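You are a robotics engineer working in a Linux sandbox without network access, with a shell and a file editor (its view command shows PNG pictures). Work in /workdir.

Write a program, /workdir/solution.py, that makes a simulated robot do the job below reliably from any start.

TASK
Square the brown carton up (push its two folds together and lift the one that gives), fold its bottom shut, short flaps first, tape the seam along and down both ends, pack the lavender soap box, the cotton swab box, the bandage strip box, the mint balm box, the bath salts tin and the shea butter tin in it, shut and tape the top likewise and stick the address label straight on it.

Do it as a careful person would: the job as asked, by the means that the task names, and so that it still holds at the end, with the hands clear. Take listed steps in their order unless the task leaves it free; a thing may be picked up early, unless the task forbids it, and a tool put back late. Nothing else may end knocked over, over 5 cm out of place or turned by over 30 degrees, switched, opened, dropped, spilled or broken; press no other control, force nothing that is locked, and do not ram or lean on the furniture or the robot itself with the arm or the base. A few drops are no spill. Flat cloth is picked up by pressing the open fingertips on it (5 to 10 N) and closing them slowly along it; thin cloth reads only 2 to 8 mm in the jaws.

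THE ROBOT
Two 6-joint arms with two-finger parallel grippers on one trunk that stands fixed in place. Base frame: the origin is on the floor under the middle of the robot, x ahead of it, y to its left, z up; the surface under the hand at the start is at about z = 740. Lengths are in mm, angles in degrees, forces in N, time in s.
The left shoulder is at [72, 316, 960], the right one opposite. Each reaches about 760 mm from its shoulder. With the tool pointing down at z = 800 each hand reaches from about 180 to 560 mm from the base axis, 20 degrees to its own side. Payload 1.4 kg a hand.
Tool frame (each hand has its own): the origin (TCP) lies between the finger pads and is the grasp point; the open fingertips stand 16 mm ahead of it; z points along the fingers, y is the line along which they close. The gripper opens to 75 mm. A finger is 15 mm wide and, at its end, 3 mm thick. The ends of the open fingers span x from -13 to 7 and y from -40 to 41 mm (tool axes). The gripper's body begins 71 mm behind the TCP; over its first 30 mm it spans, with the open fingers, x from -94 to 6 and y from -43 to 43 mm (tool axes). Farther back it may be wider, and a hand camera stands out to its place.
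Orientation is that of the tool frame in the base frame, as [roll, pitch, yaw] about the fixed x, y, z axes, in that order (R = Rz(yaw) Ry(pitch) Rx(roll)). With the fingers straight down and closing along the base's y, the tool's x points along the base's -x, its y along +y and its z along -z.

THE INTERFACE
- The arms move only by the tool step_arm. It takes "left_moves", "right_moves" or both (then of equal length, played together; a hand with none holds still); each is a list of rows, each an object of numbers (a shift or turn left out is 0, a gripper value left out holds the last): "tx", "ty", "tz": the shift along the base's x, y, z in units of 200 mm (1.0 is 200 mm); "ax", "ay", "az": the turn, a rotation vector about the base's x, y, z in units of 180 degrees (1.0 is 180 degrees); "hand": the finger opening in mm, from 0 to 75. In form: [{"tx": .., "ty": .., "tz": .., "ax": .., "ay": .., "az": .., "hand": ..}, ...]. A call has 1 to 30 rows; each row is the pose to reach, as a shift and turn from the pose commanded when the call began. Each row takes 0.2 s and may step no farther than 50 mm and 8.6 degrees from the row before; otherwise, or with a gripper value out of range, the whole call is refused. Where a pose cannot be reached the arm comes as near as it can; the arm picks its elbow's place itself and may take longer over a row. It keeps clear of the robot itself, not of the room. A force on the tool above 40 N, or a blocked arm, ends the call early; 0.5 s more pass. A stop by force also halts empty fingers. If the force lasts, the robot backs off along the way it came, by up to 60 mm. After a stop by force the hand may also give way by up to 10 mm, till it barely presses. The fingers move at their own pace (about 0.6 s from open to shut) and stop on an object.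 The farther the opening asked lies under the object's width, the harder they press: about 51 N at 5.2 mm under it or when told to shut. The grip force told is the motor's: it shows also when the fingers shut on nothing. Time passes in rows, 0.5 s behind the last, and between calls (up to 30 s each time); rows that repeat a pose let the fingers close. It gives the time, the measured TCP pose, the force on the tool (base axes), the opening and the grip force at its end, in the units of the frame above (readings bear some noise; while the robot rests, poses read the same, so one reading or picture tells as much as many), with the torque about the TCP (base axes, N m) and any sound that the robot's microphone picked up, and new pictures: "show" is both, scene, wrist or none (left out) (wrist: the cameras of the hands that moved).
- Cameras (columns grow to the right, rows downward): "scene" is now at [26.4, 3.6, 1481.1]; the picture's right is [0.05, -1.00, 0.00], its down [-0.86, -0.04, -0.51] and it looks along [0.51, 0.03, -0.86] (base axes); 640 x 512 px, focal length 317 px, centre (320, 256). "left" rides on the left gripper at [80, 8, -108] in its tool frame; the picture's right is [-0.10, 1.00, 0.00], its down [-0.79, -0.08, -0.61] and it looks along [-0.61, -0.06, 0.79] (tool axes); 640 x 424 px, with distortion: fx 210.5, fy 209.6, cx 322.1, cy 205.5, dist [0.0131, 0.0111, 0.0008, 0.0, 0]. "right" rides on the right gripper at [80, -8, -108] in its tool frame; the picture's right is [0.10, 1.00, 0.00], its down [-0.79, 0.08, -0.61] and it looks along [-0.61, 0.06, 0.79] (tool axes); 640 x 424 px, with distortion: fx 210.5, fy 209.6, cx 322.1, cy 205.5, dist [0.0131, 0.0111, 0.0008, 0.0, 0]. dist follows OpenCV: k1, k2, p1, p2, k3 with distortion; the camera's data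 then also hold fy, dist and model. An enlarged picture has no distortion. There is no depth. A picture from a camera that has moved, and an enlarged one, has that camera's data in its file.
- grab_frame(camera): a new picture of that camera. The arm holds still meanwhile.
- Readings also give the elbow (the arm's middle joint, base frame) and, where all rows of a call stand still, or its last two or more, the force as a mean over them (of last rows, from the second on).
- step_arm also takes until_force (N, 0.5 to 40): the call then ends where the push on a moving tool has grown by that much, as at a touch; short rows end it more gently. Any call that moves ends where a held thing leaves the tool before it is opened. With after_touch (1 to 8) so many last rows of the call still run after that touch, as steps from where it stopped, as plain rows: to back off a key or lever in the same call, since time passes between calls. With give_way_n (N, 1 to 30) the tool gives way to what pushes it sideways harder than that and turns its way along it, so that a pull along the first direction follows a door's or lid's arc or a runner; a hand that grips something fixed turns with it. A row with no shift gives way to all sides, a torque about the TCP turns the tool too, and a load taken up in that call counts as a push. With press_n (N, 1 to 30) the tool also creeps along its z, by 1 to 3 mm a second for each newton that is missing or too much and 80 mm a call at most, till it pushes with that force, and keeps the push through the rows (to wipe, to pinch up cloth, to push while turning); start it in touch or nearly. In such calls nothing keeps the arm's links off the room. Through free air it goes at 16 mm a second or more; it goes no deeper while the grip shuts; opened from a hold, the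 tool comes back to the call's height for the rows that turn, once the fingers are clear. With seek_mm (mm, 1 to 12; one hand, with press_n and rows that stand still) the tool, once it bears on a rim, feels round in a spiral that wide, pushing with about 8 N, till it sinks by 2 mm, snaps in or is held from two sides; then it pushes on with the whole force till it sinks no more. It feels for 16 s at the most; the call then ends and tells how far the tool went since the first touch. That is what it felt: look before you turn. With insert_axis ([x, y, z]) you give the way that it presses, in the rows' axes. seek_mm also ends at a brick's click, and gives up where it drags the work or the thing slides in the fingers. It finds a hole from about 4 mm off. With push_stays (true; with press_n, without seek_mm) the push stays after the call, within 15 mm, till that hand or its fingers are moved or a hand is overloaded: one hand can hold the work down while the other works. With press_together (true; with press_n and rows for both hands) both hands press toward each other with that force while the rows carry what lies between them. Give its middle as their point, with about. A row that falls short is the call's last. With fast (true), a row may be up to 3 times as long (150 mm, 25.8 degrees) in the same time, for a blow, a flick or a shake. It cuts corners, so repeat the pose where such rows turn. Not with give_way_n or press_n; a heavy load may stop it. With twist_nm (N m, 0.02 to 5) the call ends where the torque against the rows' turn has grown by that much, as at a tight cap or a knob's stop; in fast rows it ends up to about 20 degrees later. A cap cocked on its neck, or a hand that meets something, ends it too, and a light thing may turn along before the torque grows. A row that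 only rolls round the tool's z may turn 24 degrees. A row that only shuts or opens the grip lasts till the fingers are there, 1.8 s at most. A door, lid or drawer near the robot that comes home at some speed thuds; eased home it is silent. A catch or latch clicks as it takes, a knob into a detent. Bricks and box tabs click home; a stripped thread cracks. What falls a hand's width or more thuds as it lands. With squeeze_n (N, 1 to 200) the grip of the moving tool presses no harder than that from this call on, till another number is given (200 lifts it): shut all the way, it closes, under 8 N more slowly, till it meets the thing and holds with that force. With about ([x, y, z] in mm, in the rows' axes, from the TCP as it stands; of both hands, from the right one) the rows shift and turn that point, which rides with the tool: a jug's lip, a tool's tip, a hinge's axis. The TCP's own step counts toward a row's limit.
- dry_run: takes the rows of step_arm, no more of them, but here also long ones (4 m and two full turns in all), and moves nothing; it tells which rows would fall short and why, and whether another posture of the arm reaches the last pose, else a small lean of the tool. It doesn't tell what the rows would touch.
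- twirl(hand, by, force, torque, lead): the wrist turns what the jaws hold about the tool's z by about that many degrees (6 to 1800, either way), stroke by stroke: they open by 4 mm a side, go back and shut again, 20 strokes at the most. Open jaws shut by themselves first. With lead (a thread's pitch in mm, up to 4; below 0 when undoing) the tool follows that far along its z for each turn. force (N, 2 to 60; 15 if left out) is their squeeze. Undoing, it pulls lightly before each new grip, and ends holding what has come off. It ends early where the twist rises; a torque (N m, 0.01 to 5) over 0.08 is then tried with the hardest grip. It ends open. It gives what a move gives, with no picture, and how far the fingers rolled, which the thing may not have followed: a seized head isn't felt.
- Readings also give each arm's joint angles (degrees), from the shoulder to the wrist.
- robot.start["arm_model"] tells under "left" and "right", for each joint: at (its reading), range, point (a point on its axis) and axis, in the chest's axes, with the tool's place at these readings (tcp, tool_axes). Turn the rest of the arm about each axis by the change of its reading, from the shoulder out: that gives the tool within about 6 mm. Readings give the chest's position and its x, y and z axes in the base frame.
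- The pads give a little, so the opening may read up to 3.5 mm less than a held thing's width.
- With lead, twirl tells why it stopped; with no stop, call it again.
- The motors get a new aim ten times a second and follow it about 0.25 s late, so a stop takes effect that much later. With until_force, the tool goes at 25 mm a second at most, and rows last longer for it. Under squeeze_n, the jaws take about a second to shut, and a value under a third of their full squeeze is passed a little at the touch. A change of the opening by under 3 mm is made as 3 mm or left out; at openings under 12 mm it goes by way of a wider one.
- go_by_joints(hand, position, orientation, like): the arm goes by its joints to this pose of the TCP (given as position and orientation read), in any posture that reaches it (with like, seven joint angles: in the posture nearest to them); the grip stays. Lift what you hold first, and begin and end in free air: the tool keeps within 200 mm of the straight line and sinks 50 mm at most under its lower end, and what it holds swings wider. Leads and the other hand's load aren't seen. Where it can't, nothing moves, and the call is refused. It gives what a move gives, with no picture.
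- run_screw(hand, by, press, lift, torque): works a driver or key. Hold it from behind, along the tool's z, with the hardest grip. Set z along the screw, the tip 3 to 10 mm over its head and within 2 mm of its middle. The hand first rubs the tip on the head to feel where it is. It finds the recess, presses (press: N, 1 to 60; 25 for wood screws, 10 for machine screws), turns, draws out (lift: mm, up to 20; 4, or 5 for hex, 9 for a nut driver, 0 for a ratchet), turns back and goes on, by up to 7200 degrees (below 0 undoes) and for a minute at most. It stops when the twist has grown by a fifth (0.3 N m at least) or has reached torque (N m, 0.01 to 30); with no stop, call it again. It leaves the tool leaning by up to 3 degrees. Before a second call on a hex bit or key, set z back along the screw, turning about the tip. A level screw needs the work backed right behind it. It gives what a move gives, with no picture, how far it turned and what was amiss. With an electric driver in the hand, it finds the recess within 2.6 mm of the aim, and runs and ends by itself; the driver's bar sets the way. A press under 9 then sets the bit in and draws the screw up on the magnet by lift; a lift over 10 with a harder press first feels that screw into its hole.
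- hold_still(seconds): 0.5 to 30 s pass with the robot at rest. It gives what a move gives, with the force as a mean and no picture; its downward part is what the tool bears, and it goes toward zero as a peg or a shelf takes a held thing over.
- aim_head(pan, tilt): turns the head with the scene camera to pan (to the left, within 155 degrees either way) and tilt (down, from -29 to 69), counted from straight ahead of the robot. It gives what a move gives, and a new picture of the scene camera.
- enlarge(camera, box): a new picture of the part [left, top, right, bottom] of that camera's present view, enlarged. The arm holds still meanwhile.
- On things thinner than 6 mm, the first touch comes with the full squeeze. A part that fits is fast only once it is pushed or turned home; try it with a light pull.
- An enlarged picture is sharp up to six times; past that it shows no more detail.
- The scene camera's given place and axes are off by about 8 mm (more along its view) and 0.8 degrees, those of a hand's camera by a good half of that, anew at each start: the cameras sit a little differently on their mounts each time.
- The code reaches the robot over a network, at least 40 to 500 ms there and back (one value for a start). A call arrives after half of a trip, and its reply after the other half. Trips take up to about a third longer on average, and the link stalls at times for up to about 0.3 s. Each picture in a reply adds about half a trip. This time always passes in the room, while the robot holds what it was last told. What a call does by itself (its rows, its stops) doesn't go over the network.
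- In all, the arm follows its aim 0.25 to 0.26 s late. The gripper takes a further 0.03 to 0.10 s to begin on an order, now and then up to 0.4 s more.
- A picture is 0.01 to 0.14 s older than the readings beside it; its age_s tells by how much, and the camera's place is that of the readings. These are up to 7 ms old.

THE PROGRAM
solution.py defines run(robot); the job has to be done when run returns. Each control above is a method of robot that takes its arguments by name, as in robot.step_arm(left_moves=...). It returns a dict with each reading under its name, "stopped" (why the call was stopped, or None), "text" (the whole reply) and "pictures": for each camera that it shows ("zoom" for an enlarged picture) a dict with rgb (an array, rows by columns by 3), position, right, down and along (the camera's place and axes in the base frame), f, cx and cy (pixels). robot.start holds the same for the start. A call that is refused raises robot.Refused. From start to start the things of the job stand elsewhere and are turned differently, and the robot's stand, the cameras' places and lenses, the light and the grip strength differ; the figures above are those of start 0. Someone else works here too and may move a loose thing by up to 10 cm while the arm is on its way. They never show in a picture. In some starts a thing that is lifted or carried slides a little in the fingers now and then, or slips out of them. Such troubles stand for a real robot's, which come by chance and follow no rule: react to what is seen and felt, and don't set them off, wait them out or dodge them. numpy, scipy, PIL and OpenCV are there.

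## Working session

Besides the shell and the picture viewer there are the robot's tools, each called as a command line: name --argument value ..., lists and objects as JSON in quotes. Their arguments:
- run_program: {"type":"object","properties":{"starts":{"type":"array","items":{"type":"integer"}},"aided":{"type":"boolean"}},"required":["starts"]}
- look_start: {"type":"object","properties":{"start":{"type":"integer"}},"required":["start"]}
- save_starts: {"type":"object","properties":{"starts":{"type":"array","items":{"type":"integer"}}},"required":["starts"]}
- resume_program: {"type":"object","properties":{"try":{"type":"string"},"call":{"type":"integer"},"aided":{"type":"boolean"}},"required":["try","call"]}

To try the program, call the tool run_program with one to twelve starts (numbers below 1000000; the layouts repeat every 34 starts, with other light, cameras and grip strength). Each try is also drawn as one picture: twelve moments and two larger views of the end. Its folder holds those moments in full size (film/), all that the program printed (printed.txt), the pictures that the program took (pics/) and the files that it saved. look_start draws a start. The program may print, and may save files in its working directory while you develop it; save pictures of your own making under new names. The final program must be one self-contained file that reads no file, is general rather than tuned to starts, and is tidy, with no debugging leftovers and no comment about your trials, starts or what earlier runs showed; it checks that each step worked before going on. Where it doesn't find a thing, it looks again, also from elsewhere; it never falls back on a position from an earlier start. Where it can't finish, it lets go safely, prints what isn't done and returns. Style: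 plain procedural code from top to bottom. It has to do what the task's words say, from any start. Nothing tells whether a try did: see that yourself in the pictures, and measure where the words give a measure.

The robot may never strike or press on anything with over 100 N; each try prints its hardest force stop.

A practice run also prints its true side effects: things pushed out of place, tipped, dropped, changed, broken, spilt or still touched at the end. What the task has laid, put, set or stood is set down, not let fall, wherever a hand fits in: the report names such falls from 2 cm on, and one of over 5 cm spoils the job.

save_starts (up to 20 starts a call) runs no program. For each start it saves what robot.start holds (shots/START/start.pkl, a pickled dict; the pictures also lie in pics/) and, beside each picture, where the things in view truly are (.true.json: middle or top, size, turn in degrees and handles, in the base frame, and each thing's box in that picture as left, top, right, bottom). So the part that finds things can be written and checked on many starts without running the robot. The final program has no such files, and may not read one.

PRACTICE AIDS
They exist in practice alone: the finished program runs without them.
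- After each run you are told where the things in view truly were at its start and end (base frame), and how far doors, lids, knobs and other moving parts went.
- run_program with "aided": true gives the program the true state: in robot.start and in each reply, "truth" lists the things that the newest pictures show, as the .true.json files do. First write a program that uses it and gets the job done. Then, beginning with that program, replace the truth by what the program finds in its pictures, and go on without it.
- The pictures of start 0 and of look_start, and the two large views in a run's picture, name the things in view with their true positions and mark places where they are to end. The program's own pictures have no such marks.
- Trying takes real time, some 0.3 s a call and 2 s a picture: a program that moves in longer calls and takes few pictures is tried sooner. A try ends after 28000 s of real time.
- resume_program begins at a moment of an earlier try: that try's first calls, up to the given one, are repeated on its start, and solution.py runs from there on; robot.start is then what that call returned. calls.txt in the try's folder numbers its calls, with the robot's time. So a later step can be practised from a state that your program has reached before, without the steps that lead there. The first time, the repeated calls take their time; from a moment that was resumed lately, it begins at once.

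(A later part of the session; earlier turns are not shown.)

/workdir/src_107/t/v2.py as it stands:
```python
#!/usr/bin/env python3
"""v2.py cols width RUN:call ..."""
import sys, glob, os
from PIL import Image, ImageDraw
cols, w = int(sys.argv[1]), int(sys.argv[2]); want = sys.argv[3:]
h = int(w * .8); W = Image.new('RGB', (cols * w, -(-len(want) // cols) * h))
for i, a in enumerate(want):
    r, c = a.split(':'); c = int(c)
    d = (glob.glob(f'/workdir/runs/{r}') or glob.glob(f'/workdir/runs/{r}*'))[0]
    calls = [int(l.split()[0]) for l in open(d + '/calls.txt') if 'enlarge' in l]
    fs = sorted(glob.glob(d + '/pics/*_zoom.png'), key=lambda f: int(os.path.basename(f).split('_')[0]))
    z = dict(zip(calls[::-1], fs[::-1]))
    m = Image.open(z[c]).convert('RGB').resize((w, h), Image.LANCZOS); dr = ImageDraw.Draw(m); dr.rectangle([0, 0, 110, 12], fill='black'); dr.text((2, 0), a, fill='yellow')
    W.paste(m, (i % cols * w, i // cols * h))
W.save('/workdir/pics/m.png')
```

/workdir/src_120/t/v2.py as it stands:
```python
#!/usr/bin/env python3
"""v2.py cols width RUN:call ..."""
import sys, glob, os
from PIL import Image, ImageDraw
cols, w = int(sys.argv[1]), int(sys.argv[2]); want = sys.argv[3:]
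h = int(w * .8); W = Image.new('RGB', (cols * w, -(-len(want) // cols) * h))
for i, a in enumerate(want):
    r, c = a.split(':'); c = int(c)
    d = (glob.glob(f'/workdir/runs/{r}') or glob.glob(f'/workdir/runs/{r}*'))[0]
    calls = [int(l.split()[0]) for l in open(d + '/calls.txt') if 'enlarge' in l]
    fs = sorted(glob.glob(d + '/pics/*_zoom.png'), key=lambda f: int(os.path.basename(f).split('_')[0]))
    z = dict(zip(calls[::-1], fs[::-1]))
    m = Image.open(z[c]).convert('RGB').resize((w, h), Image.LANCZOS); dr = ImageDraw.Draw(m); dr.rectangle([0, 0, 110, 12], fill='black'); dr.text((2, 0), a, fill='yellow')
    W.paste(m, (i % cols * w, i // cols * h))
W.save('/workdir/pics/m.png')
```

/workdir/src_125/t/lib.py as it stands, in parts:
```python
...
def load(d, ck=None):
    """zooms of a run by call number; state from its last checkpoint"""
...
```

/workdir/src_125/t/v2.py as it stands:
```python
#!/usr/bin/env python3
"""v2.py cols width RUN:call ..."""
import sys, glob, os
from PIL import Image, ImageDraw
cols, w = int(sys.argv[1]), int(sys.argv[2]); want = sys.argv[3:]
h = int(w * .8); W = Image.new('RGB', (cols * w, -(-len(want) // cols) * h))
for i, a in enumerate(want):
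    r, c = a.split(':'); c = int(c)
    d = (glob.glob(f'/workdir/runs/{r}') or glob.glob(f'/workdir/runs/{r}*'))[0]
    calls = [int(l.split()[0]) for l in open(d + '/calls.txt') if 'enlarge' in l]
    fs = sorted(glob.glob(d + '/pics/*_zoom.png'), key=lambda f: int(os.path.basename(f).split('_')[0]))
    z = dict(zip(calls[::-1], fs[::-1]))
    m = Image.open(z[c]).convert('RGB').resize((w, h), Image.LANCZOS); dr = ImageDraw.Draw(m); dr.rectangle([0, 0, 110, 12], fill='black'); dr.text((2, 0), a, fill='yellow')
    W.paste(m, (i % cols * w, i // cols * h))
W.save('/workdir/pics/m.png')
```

```bash
cd /workdir; f=$(grep -l "def pack_next" src/*.py); echo $f; cat $f
```

```text
src/j_pack.py
# ---------------------------------------------------------------- packing

FLOOR, RIM = TABLE + 8, TABLE + UPRIGHT + FLAP
# Each slot: toward which end it lies (0: in the middle), and whether in the far row. They are filled in this order.
SLOTS = {'box': [(1, True), (-1, True), (1, False), (-1, False)], 'tin': [(0, True), (0, False)]}


def hand_points(target, opening):
    """Points on the outline of the fingers, the gripper's body and its camera."""
    fingers = [(x, s * (opening / 2 + thick), z) for z, back, thick in ((16, -5, 3), (1, -18, 6), (-14, -32, 8), (-40, -62, 17), (-55, -94, 25))
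               for x in np.linspace(back, 6, 4) for s in (-1, 1)]
    body = [(x, y, z) for x in (-94, -44, 6) for y in (-43, 0, 43) for z in (-71, -101)]
    camera = [(x, y, z) for x in (68, 92) for y in (-19, 19) for z in (-97, -119)]
    motor = [(x, y, z) for x, y in ((-73, 0), (-13, 0), (-43, 30), (-43, -30)) for z in (-130, -166, -196)]
    return target[0] + np.array(fingers + body + camera + motor) @ target[1].T


def outside(points, box):
    """How far some points stay from a box or a round thing, which is a place, a yaw and a size."""
    off = np.abs((points - spot(box, height=box[2][2] / 2)) @ rot(Z, box[1]))
    if is_round(box[2]):
        off[..., 0] = np.hypot(off[..., 0], off[..., 1])
    return (off - vec(*box[2]) / 2).max(-1).min()


def clearance(points, name):
    """How far some points stay from the table, the board, the open carton and all items still to pack but the named one."""
    boxes = [state['board'], (*state['carton'], (LENGTH, WIDTH, RIM - TABLE))] + [box for other, box in state['items'].items() if other != name]
    return min(points[:, 2].min() - TABLE, *[outside(points, box) for box in boxes])


def outline(box):
    return patch(spot(box, height=20), box[1], *box[2][:2], 5).reshape(-1, 3)


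def hold_height(box):
    return max(box[2][2] - (22 if rolls(box[2]) else 12), 25)


def spans(box):
    """The widths by which an item may be gripped."""
    return box[2][:2] if rolls(box[2]) else box[2][1:2]


def opening_for(box):
    return min(max(spans(box)) + 22, 75)


def room_for(name, target):
    """How far the left hand stays from its joints' limits, and its open fingers from all else, as it comes down on an item."""
    room, opening = min(margin('left', up(target, h)) for h in (0, 60)), opening_for(state['items'][name])
    return room, min(clearance(hand_points(up(target, h), opening), name) for h in (0, 20, 40, 60)) if room > 2 else 0


def plan_grasp(name, box, leans, back, spare=0):
    """The left hand's best pose on an item, back mm short of its middle, and its lean: across a box, or from any side on a tin.
    None if all are out of reach."""
    best, yaws = (-np.inf, None), box[1] + np.arange(0, 360, 20 if is_round(box[2]) else 90 if rolls(box[2]) else 180)
    for yaw, lean, tilt in product(yaws, leans, (0, -6, 6, -12, 12)):
        place = spot((box[0], yaw), -back, 0, hold_height(box) + abs(tilt) / 3 + max(0, lean - 50) / 1.5)
        target = place, rot(frame(yaw)[0], tilt) @ slant(lean, yaw)
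        room, free = room_for(name, target)
        merit = min(room, 12) / 2 + min(free, 8) - abs(tilt) - abs(lean - leans[0]) / 2
        if room > 2 + spare and free > 2.5 + spare and merit > best[0]:
            best = merit, (target, lean)
    return best[1]


def packing_grasp(name, box, spare=0):
    """A grasp with which the hand also fits into the carton."""
    return plan_grasp(name, box, *(((0, -7, 7, 14), 0) if name.endswith('tin') else ((35, 28, 42, 50), 10)), spare)


def holds_item():
    return 'taken from' in state and any(abs(gap('left') - span) < 9 for span in spans(state['items'][state['item']]))


def carry_item(robot, way, **options):
    lead(robot, 8, left=way, rest=1, **options)
    if not holds_item():
        raise Mishap(f'the {state["item"]} is not in the fingers')


def take_item(robot, name, target, height):
    """Grips an item, after a last look whether it is still there, and lifts it to a height."""
    box, state['item'] = state['items'][name], name
    move(robot, left=[(level(target[0], RIM + 70), target[1]), up(target, 60)], grips={'left': opening_for(box)}, rest=1)
    seen, score = item_fit(look(robot, spot(box, height=20), 110), name, box, 16, 12)
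    noted(name, *seen[:2], score)  # dbg
    if score < 0.42 or not close_to(seen, box, 5, 7):
        doubt(box, 'the ' + name)
    lead(robot, left=target, mm=12, rest=1)
    grip(robot, 'left', 0, squeeze_n=12)
    hands('gripped', ['left'])  # dbg
    state['taken from'] = target
    carry_item(robot, up(target, 60), mm=12)
    dropping(robot, 0)  # dbg
    carry_item(robot, (level(target[0], height), target[1]), mm=25)


def lower_item(robot, way, feeling):
    """Takes an item down a way. Feeling: something may lie beneath, so the last part goes in steps till the item is borne."""
    last = [between(a, b, t) for a, b in zip(way[-4:], way[-3:]) for t in (0.25, 0.5, 0.75, 1)] if feeling else []
    try:
        carry_item(robot, way[:-3] if feeling else way, mm=10, deg=4)
        for target in last:
            move(robot, left=target, mm=10, deg=4, rest=1)
            hands('  step', ['left'])  # dbg
            if pose('left')[0][2] > target[0][2] + 6:
                break
    except Mishap:
        if not holds_item() or pose('left')[0][2] > way[-1][0][2] + 40:
            raise


def set_down(robot, way, feeling=False):
    """Carries an item to the start of a way and down it, lets go and comes back up."""
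    dropping(robot, 1, way)  # dbg
    carry_item(robot, way[0], mm=25, deg=6)
    try:
        dropping(robot, 2, way)  # dbg
        lower_item(robot, way, feeling)
        hands('down', ['left']); see('down', pose('left')[0], half=180)  # dbg
        del state['taken from']
        grip(robot, 'left', gap('left') + 10)
    finally:
        start = up(pose('left'), 22)
        move(robot, left=[start] + [target for target in way[::-1] if target[0][2] > start[0][2]], mm=14, deg=5)
    park(robot, 'left')


def way_in(item, slot, lean):
    """The left hand's poses from above the open carton down to a slot, its heel and its camera passing the rim one by one."""
    (end, far), length, width = slot, item[2][0], max(spans(item))
    box, low = state['carton'], FLOOR + hold_height(item) + 6
    yaw = box[1] + (180 if end < 0 else 0)

    def at(along, across, z, tilt):
        R = rot(frame(box[1])[0], tilt) @ slant(np.clip(lean, 35, 40) if end else np.clip(lean, -3, 3), yaw)
        return level(spot(box, (end or 1) * along, across), max(z, low)), R
    across, tilt = (70 - max(width, 40) / 2, 20) if far else (-18, 2)
    if end:
        last = 95 - max(length, 70) / 2
        inner = 46 if (0, far) in state['slots']['tin'] else last
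        way = [(38, 0, RIM + 60, 0), (38, 0, RIM + 18, 0), (57, 0, RIM - 14, 0), (57, 0, RIM - 40, 0), (inner, 0.15 * across, RIM - 75, 0.2 * tilt),
               (inner, 0.85 * across, low + 38, 0.8 * tilt), (max(inner, 50), across, low + 14, tilt), (last, across, low + tilt / 5, tilt)]
    else:
        way = [(-6, 0, RIM + 65, 0), (-6, 0, RIM - 60, 0), (2, 0.25 * across, RIM - 84, 0.3 * tilt),
               (2, 0.9 * across, low + 42, 0.9 * tilt), (-3, across, low + 20, tilt), (-4, across, low + tilt / 5, tilt)]
    return [at(*w) for w in way]


def count_packed(name):
    del state['items'][name], state['slots'][name[-3:]][0]


def put_in(robot, name):
    """Packs an item. False if the hand cannot take it in a way that also fits into the carton."""
    grasp = packing_grasp(name, state['items'][name])
    if grasp is None:
        return False
    say('packing', name, grasp[1], bearing(-grasp[0][1][:, 0]))  # dbg
    way = way_in(state['items'][name], state['slots'][name[-3:]][0], grasp[1])
    take_item(robot, name, grasp[0], way[0][0][2])
    state['on its way in'] = name
    set_down(robot, way, state['jumbled'])
    count_packed(name)
    return True


def lift_near(robot, name):
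    """Lifts an item to a free place where it can be taken for packing. False if there is no such way."""
    box = state['items'][name]
    grasp = plan_grasp(name, box, (0, 15, 30, 42, 50, 56), 6 if name.endswith('tin') else box[2][0] / 3.6)
    for turn, place in product((0, 30, -30, 60, -60, 90, -90), state['places']) if grasp else ():
        goal = place, box[1] + turn, box[2]
        there = place + rot(Z, turn) @ (grasp[0][0] - box[0]), rot(Z, turn) @ grasp[0][1]
        if clearance(outline(goal), name) > 10 and min(room_for(name, there)) > 4 and packing_grasp(name, goal, 3):
            say('lifting', name, grasp[1], place, turn)  # dbg
            take_item(robot, name, grasp[0], there[0][2] + 80)
            set_down(robot, [up(there, h) for h in (80, 30, 2)])
            state['items'][name] = goal
            return True
    return False


def draw_near(robot, name):
    """The fingertips reach over an item's far edge, or else onto its top, and draw it to a free place where it can be taken.
    False if there is no such way."""
    box = start, yaw, (length, width, height) = state['items'][name]
    outward = bearing(start - arm_base('left', AS_READ)[0])
    for place in sorted(state['places'], key=lambda place: norm(place - start)) if start[2] == BOARD else ():
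        way = np.linspace(start, place, 6)
        if (norm(place - start) < 25 or clearance(np.vstack([outline((p, *box[1:])) for p in way[1:]]), name) < 5
                or not packing_grasp(name, (place, *box[1:]), 3)):
            continue
        along = unit(place - start)
        edge = length / 2 if is_round(box[2]) else 0.5 / np.max(np.abs(along @ rot(Z, yaw))[:2] / vec(length, width))
        for over, lean, roll in product((14, 10, 6, -edge), (30, 38, 45, 50, 56, 62), (90, -90, 60, -60, 0)):
            R, opening = slant(lean, outward) @ rot(Z, roll), 0 if roll else 26
            path = way + (height - max(over, 0) / 3) * Z - (edge + over) * along
            poses = [tip_pose(p, R) for p in (path[0] + 30 * Z, *path)]
            if all(margin('left', p) > 2.5 and clearance(hand_points(p, opening), name) > 5 for p in poses):
                say('drawing', name, over, lean, roll, place)  # dbg
                state['item'] = name
                move(robot, left=[up(poses[0], 150), poses[0]], grips={'left': opening})
                move(robot, left=[poses[1], pushing('left', path[0], R, -4 * Z)], mm=7, rest=1)
                hands('on', ['left']); see('on', start, 130)  # dbg
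                move(robot, left=[pushing('left', p, R, 3 * along - 3 * Z) for p in path], mm=8, rest=1)
                hands('drawn', ['left']); see('drawn', start, 130)  # dbg
                move(robot, left=[up(pose('left'), h) for h in (0, 50)], mm=12)
                park(robot, 'left')
                return True
    return False


def lies_inside(robot, name):
    """Whether the left hand's camera sees a spot of an item's colour on the floor of the carton."""
    box, R = state['carton'], slant(-8, state['carton'][1])
    move(robot, left=(level(spot(box, -65), RIM + 150) - R @ vec(80, 8, -108), R), grips={'left': 75}, rest=2)
    view = hand_view(robot, 'left')
    share = colour_share(view, patch(level(box[0], FLOOR + 30), box[1], 200, 130), *ITEMS[name][1:])
    park(robot, 'left')
    shares = [colour_share(view, patch(level(box[0], FLOOR + 30), box[1], 200, 130), *ITEMS[n][1:]) for n in ITEMS]  # dbg
    say('  inside', name, 100 * np.array([cv2.GaussianBlur(s, (0, 0), 5).max() - np.median(s) for s in shares]).round(2), 100 * np.median(shares, (1, 2)))  # dbg
    return cv2.GaussianBlur(share, (0, 0), 5).max() - np.median(share) > 0.28


def find_again(robot, name):
    """Looks for the item that was handled last: where it should be, then with the carton out of the way,
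    and in the carton if it was on its way there."""
    on_its_way = state.pop('on its way in', None) == name
    place, middle = state['items'][name][0], (state['items'][name][0] + state['carton'][0]) / 2
    box = item_in(look(robot, level(place, BOARD + 30), 170), name, place, 130, True)
    if box is None or box[2] != ITEMS[name][0]:
        carry(robot, closing_place())
        box = item_in(look(robot, level(middle, BOARD + 30), 260), name, middle, 220, True)
    if box is None and not (on_its_way and lies_inside(robot, name)):
        box = find_item(robot, name, middle, 220, True)
    if box is None or outside(box[0], (*state['carton'], (LENGTH, WIDTH, FLAP))) < 0:
        count_packed(name)
        state['jumbled'] = True
    elif outside(box[0], state['board']) > 0:
        view = look(robot, box[0], 110)
        state['items'][name] = item_fit(view, name, (sighted(view, project(view, box[0]), TABLE), *box[1:]), 6, 5)[0]
    else:
        state['items'][name] = box


def pack_next(robot):
    """Packs an item or brings one into reach; the boxes go first, as far as they can.
    The carton makes way for an item that lies off the board or too close to it."""
    strays = [name for name, box in state['items'].items() if box[0][2] < BOARD]
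    for place, ways in ((packing_place(), (put_in, lift_near, draw_near)), (closing_place(), (lift_near, draw_near)))[bool(strays):]:
        carry(robot, place)
        for kind, way in product(SLOTS, ways):
            if any(way(robot, name) for name in strays or list(state['items']) if name.endswith(kind)):
                return
    raise Trouble('the hand does not reach the ' + ', the '.join(strays or state['items']))
```

```bash
cd /workdir; python3 src/t/v2.py 3 620 126_start5024:351 126_start5024:365 126_start5024:373 126_start5024:374 126_start5024:375 126_start5024:353; grep -n "def item_fit" -B45 -A75 src/e_things.py; grep -n "^ITEMS" -A12 src/*.py
```

```text
25-            look_wide(robot, pan, 60)
26-        found = finder(look(robot, centre, half + more), more)
27-        if pan is not None:
28-            look_wide(robot)
29-        if found is not None:
30-            return found
31-    raise Trouble(f'{what} is not to be seen')
32-
33-
34-def colour_share(view, points, hues, saturation):
35-    """For each point, how well it has the given colour, from 0 to 1."""
36-    h, s, _ = hsv(colours(view, points))
37-    return ((h - hues[0]) % 360 < hues[1] - hues[0]) * np.clip(s / saturation, 0, 1) ** 3
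38-
39-
40-def colour_spots(view, centre, half, hues, saturation):
41-    """The three places about a centre where a colour stands out most."""
42-    grid = patch(centre, 0, 2 * half, 2 * half)
43-    share = colour_share(view, grid, hues, saturation)
44-    spots = cv2.GaussianBlur(share, (0, 0), 7) - cv2.GaussianBlur(share, (0, 0), 25)
45-    peaks = (spots == cv2.dilate(spots, np.ones((21, 21)))) & (spots > 0.03)
46-    return grid[peaks][np.argsort(-spots[peaks])[:3]]
47-
48-
49-def is_round(size):
50-    return size[0] == size[1]
51-
52-
53-def rolls(size):
54-    """Whether a size is that of a tin on its side."""
55-    return size[0] == size[2] != size[1]
56-
57-
58-def solid(view, box, size, floor):
59-    """The edges of a box or tin that the camera can see, those of its top first."""
60-    eye, rise = (view['eye'] - level(box[0], 0)) @ rot(Z, box[1]), size[2] * Z
61-    foot = np.array(circle(size[0] / 2, floor) if is_round(size) else rectangle(*size[:2], floor))
62-    if rolls(size):
63-        side = np.sign(eye[1])
64-        foot = np.array(circle(size[0] / 2, -size[1] / 2)) @ rot(X, 90 * side) + (floor + size[2] / 2) * Z
65-        rise = side * size[1] * Y
66-    faces = [size[2] > 20 and unit(np.cross(b - a, rise)) @ unit(eye - a) > 0.06 for a, b in foot]
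67-    return [*(foot + rise), *foot[faces], *[(a, a + rise) for i, (a, _) in enumerate(foot) if faces[i] != faces[i - 1]]]
68-
69-
70:def item_fit(view, name, guess, mm, deg):
71-    """An item's place, yaw and size as it lies, near a guess of these, and how well its edges and its colour fit there.
72-    Parts that are washed out by the light tell nothing of the colour."""
73-    (_, hues, saturation), floor, size = ITEMS[name], guess[0][2], guess[2]
74-    place, yaw, score = fit_edges(view, solid(view, guess, size, floor), *guess[:2], mm, 0 if is_round(size) else deg)
75-    body = np.vstack([patch(level(place, floor + h * size[2]), yaw, 0.85 * size[0], 0.85 * size[1]) for h in (0.1, 0.9)])
76-    share = np.average(colour_share(view, body, hues, saturation), weights=0.05 + (np.median(colours(view, body), 2) < 245))
77-    return (level(place, floor), yaw, size), score * min(1, 0.7 + 1.5 * share) * (share > 0.03)
78-
79-
80-def item_in(view, name, centre, half, tipped=False, leeway=0):
81-    """An item that stands within half mm of a centre, or None. Tipped: it may also lie on another of its sides."""
82-    (a, b, c), hues, saturation = ITEMS[name]
83-    fits = [item_fit(view, name, (level(seed, BOARD), yaw, size), 32, 15)
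84-            for seed in colour_spots(view, level(centre, BOARD + 0.2 * c), half, hues, saturation)
85-            for size in {(a, b, c), (a, c, b), (b, c, a)} if tipped or size == (a, b, c)
86-            for yaw in range(0, 180, 180 if is_round(size) else 30)]
87-    box, score = max(fits, key=lambda fit: fit[1], default=(None, 0))
88-    noted(name, *(box or (None, None))[:2], score, *(box[2:] if tipped and box else ()))  # dbg
89-    return box if score + leeway > (0.52 if a == b else 0.56) else None
90-
91-
92-def find_item(robot, name, near, half, tipped=False):
93-    def finder(view, more):
94-        return item_in(view, name, near, half + more, tipped, more / 2500)
95-    return search(robot, 'the ' + name, finder, level(near, BOARD + 30), half + 40)
96-
97-
98-def find_label(robot, near, half):
99-    """Place and yaw of the label on its feeder."""
100-    def finder(view, more):
101-        place, yaw, score = fit_edges(view, rectangle(*LABEL, FEEDER_TOP), near, 0, half + more, 12)
102-        _, saturation, _ = hsv(colours(view, patch(level(place, FEEDER_TOP), yaw, LABEL[0] - 10, LABEL[1] - 10)))
103-        noted('address label', place, yaw - 90, score)  # dbg
104-        return (level(place, FEEDER_TOP), yaw) if score > 0.75 and np.median(saturation) < 0.2 else None
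105-    return search(robot, 'the label', finder, level(near, FEEDER_TOP), half + 80)
106-
107-
108-GUN_EDGES = rectangle(125, 22, GUN_LEVEL + 17, 2.5) + circle(53, GUN_LEVEL + 24, 129, 27) + circle(36, GUN_LEVEL + 24, 129, 27)
109-
110-
111-def handle_shows(view, gun):
112-    """Whether the free end of the gun's red handle is just where it should be."""
113-    red = [colour_share(view, patch(spot(gun, along, 0, 17), gun[1], length, 14), (-20, 15), 0.5).mean() for along, length in ((-35, 36), (-98, 16))]
114-    say('  handle', *red)  # dbg
115-    return red[0] > 0.75 and red[1] < 0.3
116-
117-
118-def find_gun(robot, near, yaw):
119-    """Place of the middle of the gun's handle, and the bearing from there to its head."""
120-    def finder(view, more):
121-        place, turn, score = fit_edges(view, GUN_EDGES, near, yaw, 50 + more / 1.5, 12 + more / 4)
122-        red = colour_share(view, patch(level(place, GUN_LEVEL + 17), turn, 90, 12), (-20, 15), 0.5).mean()
123-        noted('red tape gun', place + rot(Z, turn) @ vec(93, 17, 0), turn, score, red)  # dbg
124-        return (level(place, GUN_LEVEL), turn) if score > 0.55 and red > 0.5 else None
125-    return search(robot, 'the tape gun', finder, level(near, GUN_LEVEL) + 70 * frame(yaw)[0], 210)
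126-
127-
128-def carton_edges(view, box, shape):
129-    if shape == 'flat':
130-        slots = [((x, 50 * end, TABLE + 8), (x, 122 * end, TABLE + 8)) for x in (-40, -34) for end in (-1, 1)]
131-        return solid(view, box, LYING[shape], TABLE) + slots
132-    if shape in LYING:
133-        return solid(view, box, LYING[shape], TABLE)
134-    height, (short, long) = shape
135-    edges = solid(view, box, (LENGTH, WIDTH, height), TABLE)
136-    hinges, edges = edges[:4], edges[4:]
137-    for (a, b), angle, lower in zip(hinges, (long, short) * 2, (0, 4) * 2):
138-        a, b = a + 4 * unit(b - a) - lower * Z, b - 4 * unit(b - a) - lower * Z
139-        flap = FLAP * (cs(angle)[0] * Z + cs(angle)[1] * unit(np.cross(Z, b - a)))
140-        edges += [(a, b)] * (angle > 30) + [(a, a + flap), (a + flap, b + flap), (b + flap, b)] * (angle < 65)
141-    return edges
142-
143-
144-def carton_in(view, shape, box, mm, deg, shear=0.0):
145-    """The carton's place and yaw near a guess, and how well the shape fits. Shear shifts its back wall along u."""
src/e_things.py:6:ITEMS = {'lavender soap box': ((75, 50, 28), (245, 328), 0.18), 'cotton swab box': ((75, 50, 30), (172, 225), 0.24),
src/e_things.py-7-         'bandage strip box': ((70, 45, 26), (15, 43), 0.72), 'mint balm box': ((70, 40, 34), (105, 165), 0.42),
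src/e_things.py-8-         'bath salts tin': ((46, 46, 48), (-35, 18), 0.3), 'shea butter tin': ((50, 50, 34), (42, 72), 0.6)}
src/e_things.py-9-LENGTH, WIDTH, FLAP = 224, 154, 76
src/e_things.py-10-BOTTOM_UP, UPRIGHT = 172, 98
src/e_things.py-11-# The carton's shapes. Lying: its size along u, along v and upward. Standing: the height of the upper flaps' hinges,
src/e_things.py-12-# and the angles of the short and the long flaps.
src/e_things.py-13-LYING = {'flat': (382, 248, 8), 'tube': (222, 248, 158), 'one end shut': (222, 174, 158)}
src/e_things.py-14-OPEN, CREASED, FOLDED, SHUT = (0, 0), (70, 0), (90, 51), (90, 90)
src/e_things.py-15-# How clearly the edges of each shape show in a picture.
src/e_things.py-16-CLEAR = {'flat': 0.48, 'tube': 0.65, 'one end shut': 0.62, OPEN: 0.62, CREASED: 0.6, FOLDED: 0.52, SHUT: 0.58}
src/e_things.py-17-# How far out of square, in mm, the springy tube may stand before its flaps brace it.
src/e_things.py-18-SHEARS = {(BOTTOM_UP, OPEN): (0, 8, 16, 24, 32), (BOTTOM_UP, CREASED): (0, 8, 16, 24)}
```

View /workdir/pics/m.png

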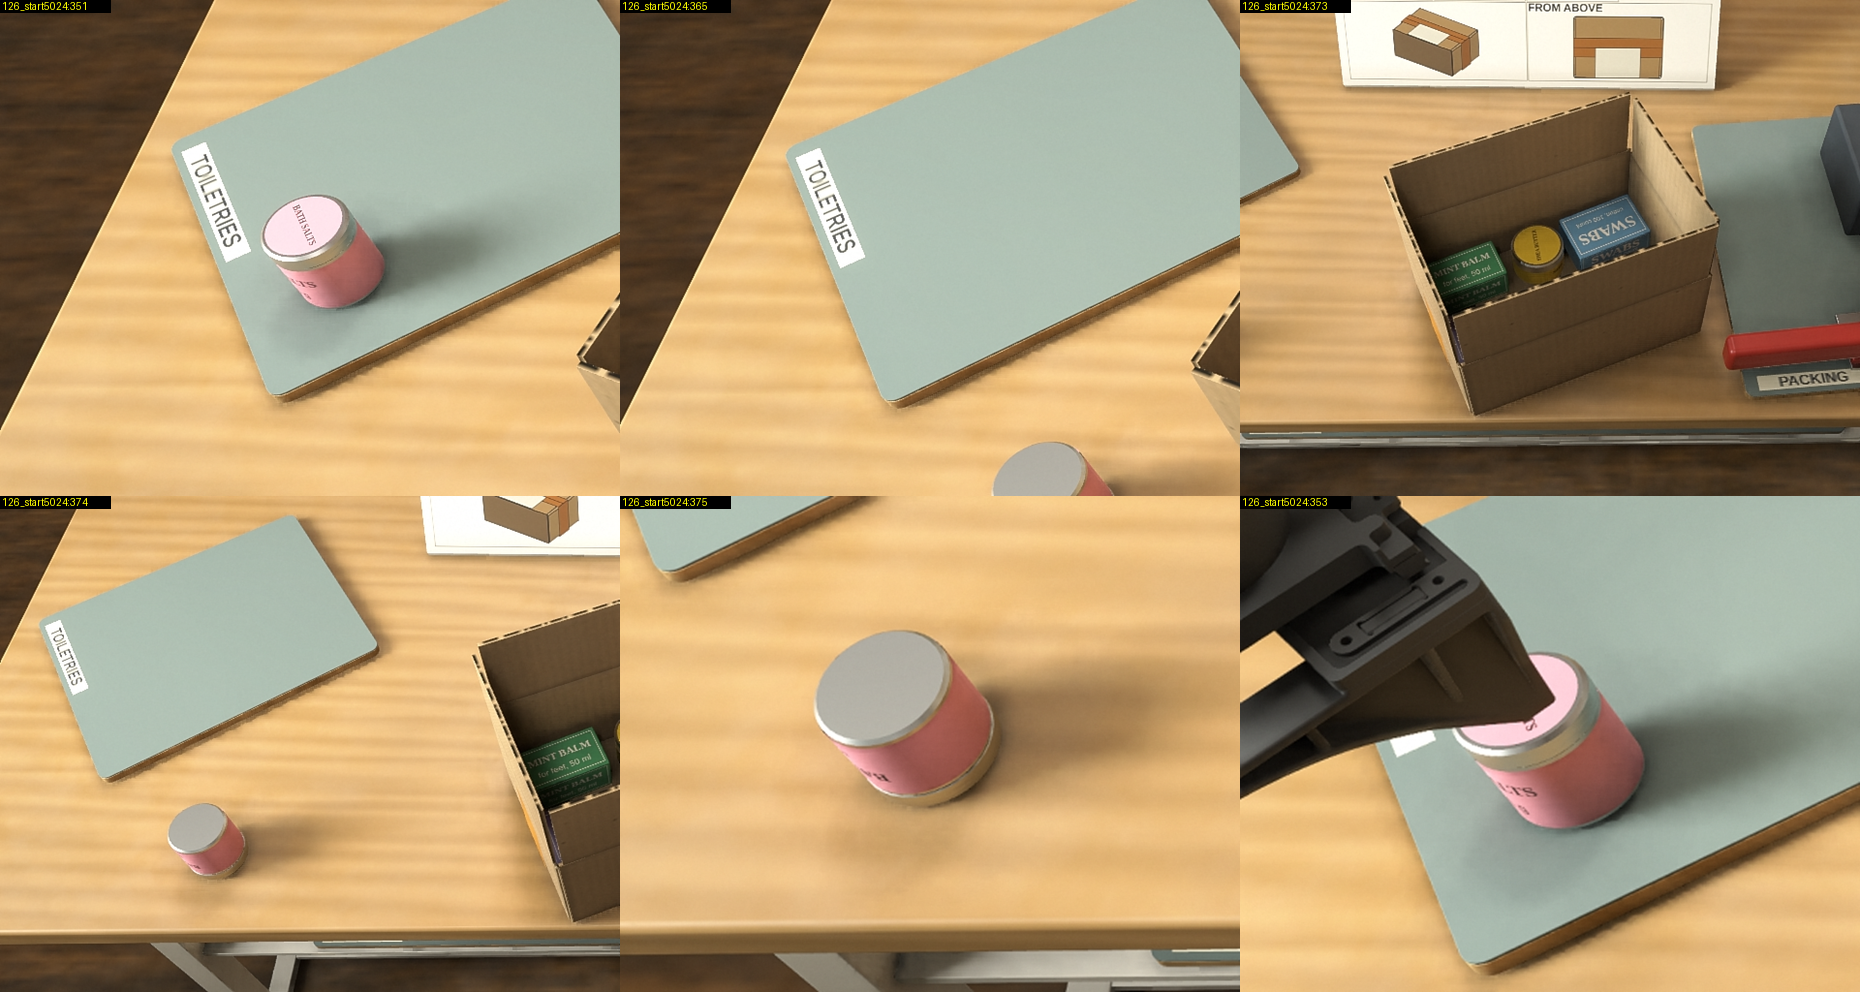

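```bash
cd /workdir; cat src/t/lib.py; ls src/t; grep -n "def packing_place" -A12 src/*.py; grep -n "def closing_place" -A8 src/*.py; grep -n "def carry(" -B2 -A40 src/*.py | cut -d- -f3-; grep -n "def dropping" -A22 src/y_dbg.py; cat src/x1.txt src/x2.txt; ls shots | wc -l
```

```text
import glob, pickle, json, sys, time, os
for f in sorted(glob.glob('/workdir/src/[a-x]_*.py')): exec(open(f).read())
exec(open('/workdir/src/y_dbg.py').read())
from PIL import Image
def load(d, ck=None):
    """zooms of a run by call number; state from its last checkpoint"""
    d = (glob.glob(f'/workdir/runs/{d}') or glob.glob(f'/workdir/runs/{d}*'))[0]
    cks = sorted(glob.glob(d + '/ck*.pkl'), key=lambda f: int(f.split('ck')[-1][:-4]))
    if cks: state.update(pickle.load(open(cks[-1] if ck is None else f'{d}/ck{ck}.pkl', 'rb')))
    else:
        s = open(d + '/solution.py').read(); state.update(pickle.loads(base64.b64decode(eval(s.split("DBG['resume'] = ")[1].split('\n')[0]))))
    calls = [int(l.split()[0]) for l in open(d + '/calls.txt') if 'enlarge' in l]
    fs = sorted(glob.glob(d + '/pics/*_zoom.png'), key=lambda f: int(os.path.basename(f).split('_')[0]))
    log = pickle.load(open(d + '/truth.pkl', 'rb'))
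    return dict(zip(calls[::-1], fs[::-1])), log
def view_of(f):
    p = {k: np.array(v) if isinstance(v, list) else v for k, v in json.load(open(f[:-3] + 'json')).items()}
    return corrected({**p, 'rgb': np.array(Image.open(f).convert('RGB'))}, state['camera_error'])
def draw(im, view, edges, place, yaw, col=(0, 255, 0)):
    for e in edges: cv2.line(im, *[tuple(map(int, project(view, level(place, 0) + rot(Z, yaw) @ vec(*q)))) for q in e], col, 1)
def sheet(ims, cols=3, w=620):
    ims = [cv2.resize(m, (w, int(w * .8)), interpolation=cv2.INTER_AREA) for m in ims]
    ims += [ims[0] * 0] * (-len(ims) % cols)
    Image.fromarray(np.vstack([np.hstack(ims[i:i + cols]) for i in range(0, len(ims), cols)])).save('/workdir/pics/m.png')
c1.py
c2.py
c3.py
cal3.py
card.py
cards.pkl
col2.py
col3.py
col4.py
d1.py
e1.py
e1_old.py
e2.py
e3.py
e4.py
e5.py
ed.py
fake.py
fake_extra.py
g1.py
it2.py
it3.py
it4.py
it5.py
it6.py
items.py
lab.py
lib.py
log.txt
mkcset.py
mkset.py
mkset2.py
p1.py
r1.py
reg.py
s.sh
s1.py
s2.py
sh1.py
t_col.py
t_find.py
t_shows.py
t_table.py
tapes.pkl
tip.py
tip2.py
tp.py
tp2.py
tp3.py
tp4.py
tp5.py
tp6.py
u1.py
u2.py
v.py
v2.py
v_bright.py
verify.py
w1.py
x_blind.py
x_res167.py
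src/i_turn.py:31:def packing_place():
src/i_turn.py-32-    """Near the things to pack, and broadside to the left shoulder."""
src/i_turn.py-33-    label = state['label'][0]
src/i_turn.py-34-    place = vec(max(350, label[0] - 130), label[1] + 465, TABLE)
src/i_turn.py-35-    return place, bearing(place - arm_base('left', AS_READ)[0]) - 90
src/i_turn.py-36-
src/i_turn.py-37-
src/i_turn.py-38-def carry(robot, goal, mm=15, deg=5):
src/i_turn.py-39-    """Slides the open carton along the table, a hand on each short flap."""
src/i_turn.py-40-    def hold(hand, t, above):
src/i_turn.py-41-        now = partway(box, goal, t)
src/i_turn.py-42-        return spot(now, -110 * SIDE[hand], 0, state['shape'][0] + FLAP - 4 + above), slant(22, now[1] + 90)
src/i_turn.py-43-    for _ in range(3):
src/f_square.py:110:def closing_place():
src/f_square.py-111-    """Where the carton stands best for shutting it, clear of the card, the boards and the table's edge."""
src/f_square.py-112-    label = state['label'][0]
src/f_square.py-113-    return vec(np.clip(470, label[0] - 100, label[0] - 5), max(-30, label[1] + 342), TABLE), -66
src/f_square.py-114-
src/f_square.py-115-


src/i_turn.py:38:def carry(robot, goal, mm=15, deg=5):
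    """Slides the open carton along the table, a hand on each short flap."""
    def hold(hand, t, above):
        now = partway(box, goal, t)
        return spot(now, -110 * SIDE[hand], 0, state['shape'][0] + FLAP - 4 + above), slant(22, now[1] + 90)
    for _ in range(3):
        box = state['carton']
        if close_to(box, goal, mm, deg):
            return
        move_both(robot, hold, [(0, 80), (0, 40)], grips={'left': 50, 'right': 50})
        move_both(robot, hold, [(0, -18)], mm=12, rest=1)
        move_both(robot, hold, [(0, -18)], grips={'left': 0, 'right': 0}, squeeze_n=20, rest=7)
        move_both(robot, hold, [(t, -15) for t in np.linspace(0, 1, 6)], mm=10, deg=3, rest=2)
        hands('carried')  # dbg
        move_both(robot, hold, [(1, -18)], grips={'left': 40, 'right': 40}, rest=4)
        move_both(robot, hold, [(1, 70)], mm=20)
        park(robot)
        state['carton'] = goal
        find_carton(robot)
        say('goal', *goal)  # dbg
    if not close_to(state['carton'], goal, 2 * mm, 2 * deg):
        raise Trouble('the open carton does not slide')


134:def dropping(robot, phase, way=None):
135-    """practice: DBG['drop'] = {item prefix: t}; t<0 drop after first lift; 0..1 on the way to the carton; >1 inside"""
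136-    t = DBG.get('drop', {}).get(state['item'][:4])
137-    if t is None or phase != (0 if t < 0 else 1 if t <= 1 else 2):
138-        return
139-    del DBG['drop'][state['item'][:4]]
140-    if t > 1:
141-        move(robot, left=way[:int(t) + 1], mm=20, deg=5)
142-    elif t >= 0:
143-        move(robot, left=between(aim('left'), way[0], t), mm=25, deg=6)
144-    grip(robot, 'left', 75); wait(robot, 1); grip(robot, 'left', 0, squeeze_n=12)
145-    raise Mishap('practice drop')
146-
147-
import sys,base64
a=base64.b64encode(open('/workdir/runs/079_start1/ck7.pkl','rb').read()); b=base64.b64encode(open('/workdir/runs/079_start9/ck7.pkl','rb').read())
open('/workdir/src/e1.py','w').write(f'''
def run(robot):
    robot = harness(robot); begin(robot)
    one = robot.start['t'] < 400
    state.update(pickle.loads(base64.b64decode({a!r} if one else {b!r})))
    state['gun'] = (vec(397.8,-346.5,GUN_LEVEL), -89.0) if one else (vec(436.3,-326.4,GUN_LEVEL), -86.4)
    g = state['gun']; state['gun'] = gun = (g[0] - rot(Z, g[1]) @ vec(93, 17, 0), g[1])
    state['aim'] = {{'left': motor_angles('left'), 'right': solve_arm('right', over_gun(gun, True, 55))[0]}}
    def chk(tag):
        r = robot.grab_frame(camera='right')
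        look(robot, pose('right')[0] + 50 * frame(gun[1])[0], 200)
        t = DBG['truth'].get('red tape gun'); p, R = pose('right')
        hands(tag, ['right']); say(t, None if t is None else (t['centre'] - p) @ R, state['now']['right_gripper_force'], state['now']['right_ft_torque'])
    move(robot, right=over_gun(gun, True, 0), mm=12, rest=1); chk('down')
    grip(robot, 'right', 0, squeeze_n=200); chk('gripped')
    move(robot, right=[over_gun(gun, True, h, GUN_WEIGHT) for h in (3, 45)], mm=12, rest=1); chk('45')
    move(robot, right=over_gun(gun, True, 190, GUN_WEIGHT), mm=15, rest=2); chk('190')
    print(open('log.txt').read())
''')
def again(robot):
    DBG['calls'] = 233
    wait(robot, 0.5)
    now = state['now']
    state['aim'] = {h: motor_angles(h) for h in SIDE}
    for h in SIDE:
        state['now'] = robot.go_by_joints(hand=h, position=list(map(float, now[h + '_position'])), orientation=list(map(float, now[h + '_orientation'])))
    state.update(shape=(BOTTOM_UP, SHUT), carton=(vec(424, -29.5, TABLE), -37.7), gun=(level(vec(300.8, -449.2, 0), GUN_LEVEL), -89.3), flipped=True, hub=vec(5.6, 13.1, 0), sag=0)
    tape_seam(robot)
    lay_gun(robot)
    find_carton(robot)
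    say(tape_shows(robot))
JOB = JOB[:5] + (('again', again),)
214
```

```bash
cd /workdir; nproc; ls shots/3001 shots/3001/pics; python3 -c "
import json;d=json.load(open('/workdir/shots/3001/pics/000_scene.true.json'));print(type(d)); print(str(d)[:1500])"; sed -n 1,60p src/t/p1.py; grep -n "def partway" -A6 src/*.py; grep -n "def spot" -A6 src/*.py; grep -n "def close_to" -A6 src/*.py;  grep -n "def margin" -A8 src/*.py
```

```text
2
shots/3001:
pics
start.pkl

shots/3001/pics:
000_left.json
000_left.png
000_left.true.json
000_right.json
000_right.png
000_right.true.json
000_scene.json
000_scene.png
000_scene.true.json
<class 'dict'>
{'time_s': 0.0, 'things': [{'name': 'lavender soap box', 'centre': [557.0, 363.0, 763.0], 'size': [75.0, 50.0, 28.0], 'yaw': 73.0, 'tilt': 0, 'foot_top_z': [749.0, 777.0], 'box': [173, 228, 207, 252]}, {'name': 'brown carton inside', 'top': [474.0, 113.0, 818.0], 'size': [208.0, 138.0], 'yaw': -104.0}, {'name': 'cotton swab box', 'centre': [590.0, 468.0, 764.0], 'size': [75.0, 50.0, 30.0], 'yaw': 73.0, 'tilt': 0, 'foot_top_z': [749.0, 779.0], 'box': [139, 220, 174, 244]}, {'name': 'bandage strip box', 'centre': [638.0, 338.0, 762.0], 'size': [70.0, 45.0, 26.0], 'yaw': 73.0, 'tilt': 0, 'foot_top_z': [749.0, 775.0], 'box': [189, 208, 219, 229]}, {'name': 'mint balm box', 'centre': [671.0, 443.0, 766.0], 'size': [70.0, 40.0, 34.0], 'yaw': 73.0, 'tilt': 0, 'foot_top_z': [749.0, 783.0], 'box': [157, 200, 187, 221]}, {'name': 'bath salts tin', 'centre': [714.0, 314.0, 773.0], 'size': [46.0, 46.0, 48.0], 'yaw': 73.0, 'tilt': 0, 'foot_top_z': [749.0, 797.0], 'box': [206, 187, 224, 208]}, {'name': 'shea butter tin', 'centre': [747.0, 419.0, 766.0], 'size': [50.0, 50.0, 34.0], 'yaw': 73.0, 'tilt': 0, 'foot_top_z': [749.0, 783.0], 'box': [175, 183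, 194, 201]}, {'name': 'address label', 'centre': [568.0, -371.0, 824.0], 'size': [76.0, 114.0, 0.0], 'yaw': -88.0, 'tilt': 0, 'foot_top_z': [823.0, 825.0]}, {'name': 'brown carton back bottom flap', 'centre': [394.0, -22.0, 751.0], 'handles': [[356.0, -49.0, 751.0]], 'moves': 'turns', 'axis': [-0.25, -0.97, 0.0], 'pivot': [431.0, -31.0, 751.0]
"""offline packing plan: p1.py layouts nrandom"""
import sys, glob, time
src=''.join(open(f).read() for f in sorted(glob.glob('/workdir/src/[a-x]_*.py')))+open('/workdir/src/z_run.py').read()
src=''.join(l.replace('# dbg','') if 'say(' in l and ("'lifting" in l or "'drawing" in l or "'packing" in l) else l for l in src.splitlines(True))
exec(''.join(l for l in src.splitlines(True) if not l.rstrip().endswith('# dbg')))
exec(open('/workdir/dev/lay2.py').read().split("if __name__")[0])
W={}
def say(k,name,*a):
    if k=='packing': W['o'].append(name[:4]+('' if a[0] in (0,35) else str(a[0])))
    if k=='lifting': W['o'].append(f'LIFT-{name[:4]}({a[0]},{a[2]})'); W['items'][name]=(a[1],W['items'][name][1]+a[2],W['items'][name][2])
    if k=='drawing': W['o'].append(f'DRAW-{name[:4]}({a[0]},{a[1]:.0f},{norm(a[2]-W["items"][name][0]):.0f})'); W['items'][name]=(a[2],*W['items'][name][1:])
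carry=move=lead=grip=park=look=find_carton=let_go=lambda *a,**k:None
def item_fit(v,name,c,*a):
    if W.get('move') and W['move'][0]==name: W['items'][name]=W.pop('move')[1]; W['o'].append('MOVED-'+name[:4]); return c,0
    return c,1
def find_again(r,name): state['items'][name]=W['items'][name]
gap=lambda h:ITEMS[state['item']][0][1]
pose=lambda h:PARK[h]
find_item=lambda r,name,*a:W['items'][name]
print_=print; print=lambda *a:None
rng=np.random.default_rng(1)
for n in (range(34) if sys.argv[1]=='all' else map(int,sys.argv[1].split(','))):
  for k in range(max(1,int(sys.argv[2]))):
    T=L[n]; l=T['address label']; lab=vec(*l['centre']),l['yaw']+90
    state.clear(); state.update(errors={h:USUAL[6:19] for h in SIDE},label=lab,doubted=(Z,0)); state['carton']=packing_place()
    W.clear(); W.update(o=[],items={k:(level(T[k]['centre'],BOARD),T[k]['yaw'],ITEMS[k][0]) for k in ITEMS})
    if int(sys.argv[2]):
        B=dict(centre=np.mean([T[k]['centre'] for k in ITEMS],0),yaw=T['lavender soap box']['yaw'],size=(240,260)); state['items']=dict(W['items']); state['board']=(Z*0,0,(1,1,1))
        while True:
            name=list(ITEMS)[rng.integers(6)]; p=W['items'][name][0]+rng.uniform(40,100)*frame(rng.uniform(0,360))[0]
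            d=np.abs((p-level(B['centre'],0))@rot(Z,B['yaw']))
            if d[0]<B['size'][0]/2-15 and d[1]<B['size'][1]/2-15 and clearance(outline((p,*W['items'][name][1:])),name)>-1 : break
        W['move']=name,(p,*W['items'][name][1:])
    t=time.time(); state['board']=level(np.mean([T[k]['centre'] for k in ITEMS],0),TABLE),T['cotton swab box']['yaw'],(220,260,9)
    try: pack(None)
    except Trouble as e: W['o'].append('TROUBLE '+str(e)+str([(norm(b[0][:2]-vec(60,300)).__round__()) for b in state['items'].values()]))
    if any(o[:4].isupper() and o[:4]!='MOVE' for o in W['o']) or len(sys.argv)>3: print_(n,*W['o'],f'{time.time()-t:.0f}s',flush=True)
src/a_kin.py:77:def partway(a, b, t):
src/a_kin.py-78-    return a[0] + (b[0] - a[0]) * t, a[1] + (b[1] - a[1]) * t
src/a_kin.py-79-
src/a_kin.py-80-
src/a_kin.py-81-def close_to(a, b, mm, deg):
src/a_kin.py-82-    return norm((a[0] - b[0])[:2]) < mm and abs(wrapped(a[1] - b[1], 180)) < deg
src/a_kin.py-83-
src/a_kin.py:71:def spot(box, along=0.0, across=0.0, height=0.0):
src/a_kin.py-72-    """A point given in the axes of a box, which is a place and a yaw."""
src/a_kin.py-73-    u, v = frame(box[1])
src/a_kin.py-74-    return box[0] + along * u + across * v + height * Z
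src/a_kin.py-75-
src/a_kin.py-76-
src/a_kin.py-77-def partway(a, b, t):
src/a_kin.py:81:def close_to(a, b, mm, deg):
src/a_kin.py-82-    return norm((a[0] - b[0])[:2]) < mm and abs(wrapped(a[1] - b[1], 180)) < deg
src/a_kin.py-83-
src/a_kin.py-84-
src/a_kin.py-85-def tool_axes(z, x):
src/a_kin.py-86-    """The tool's orientation with the fingers along z and the camera's side toward x."""
src/a_kin.py-87-    z = unit(z)
src/a_kin.py:159:def margin(hand, target):
src/a_kin.py-160-    return solve_arm(hand, target)[1]
src/a_kin.py-161-
src/a_kin.py-162-
src/a_kin.py-163-def eased(hand, target, spare=1.5):
src/a_kin.py-164-    """The pose with the least change of the tool's roll and lean that the arm can reach."""
src/a_kin.py-165-    (p, R), (q, room) = target, solve_arm(hand, target)
src/a_kin.py-166-    if room >= spare:
src/a_kin.py-167-        return target
```

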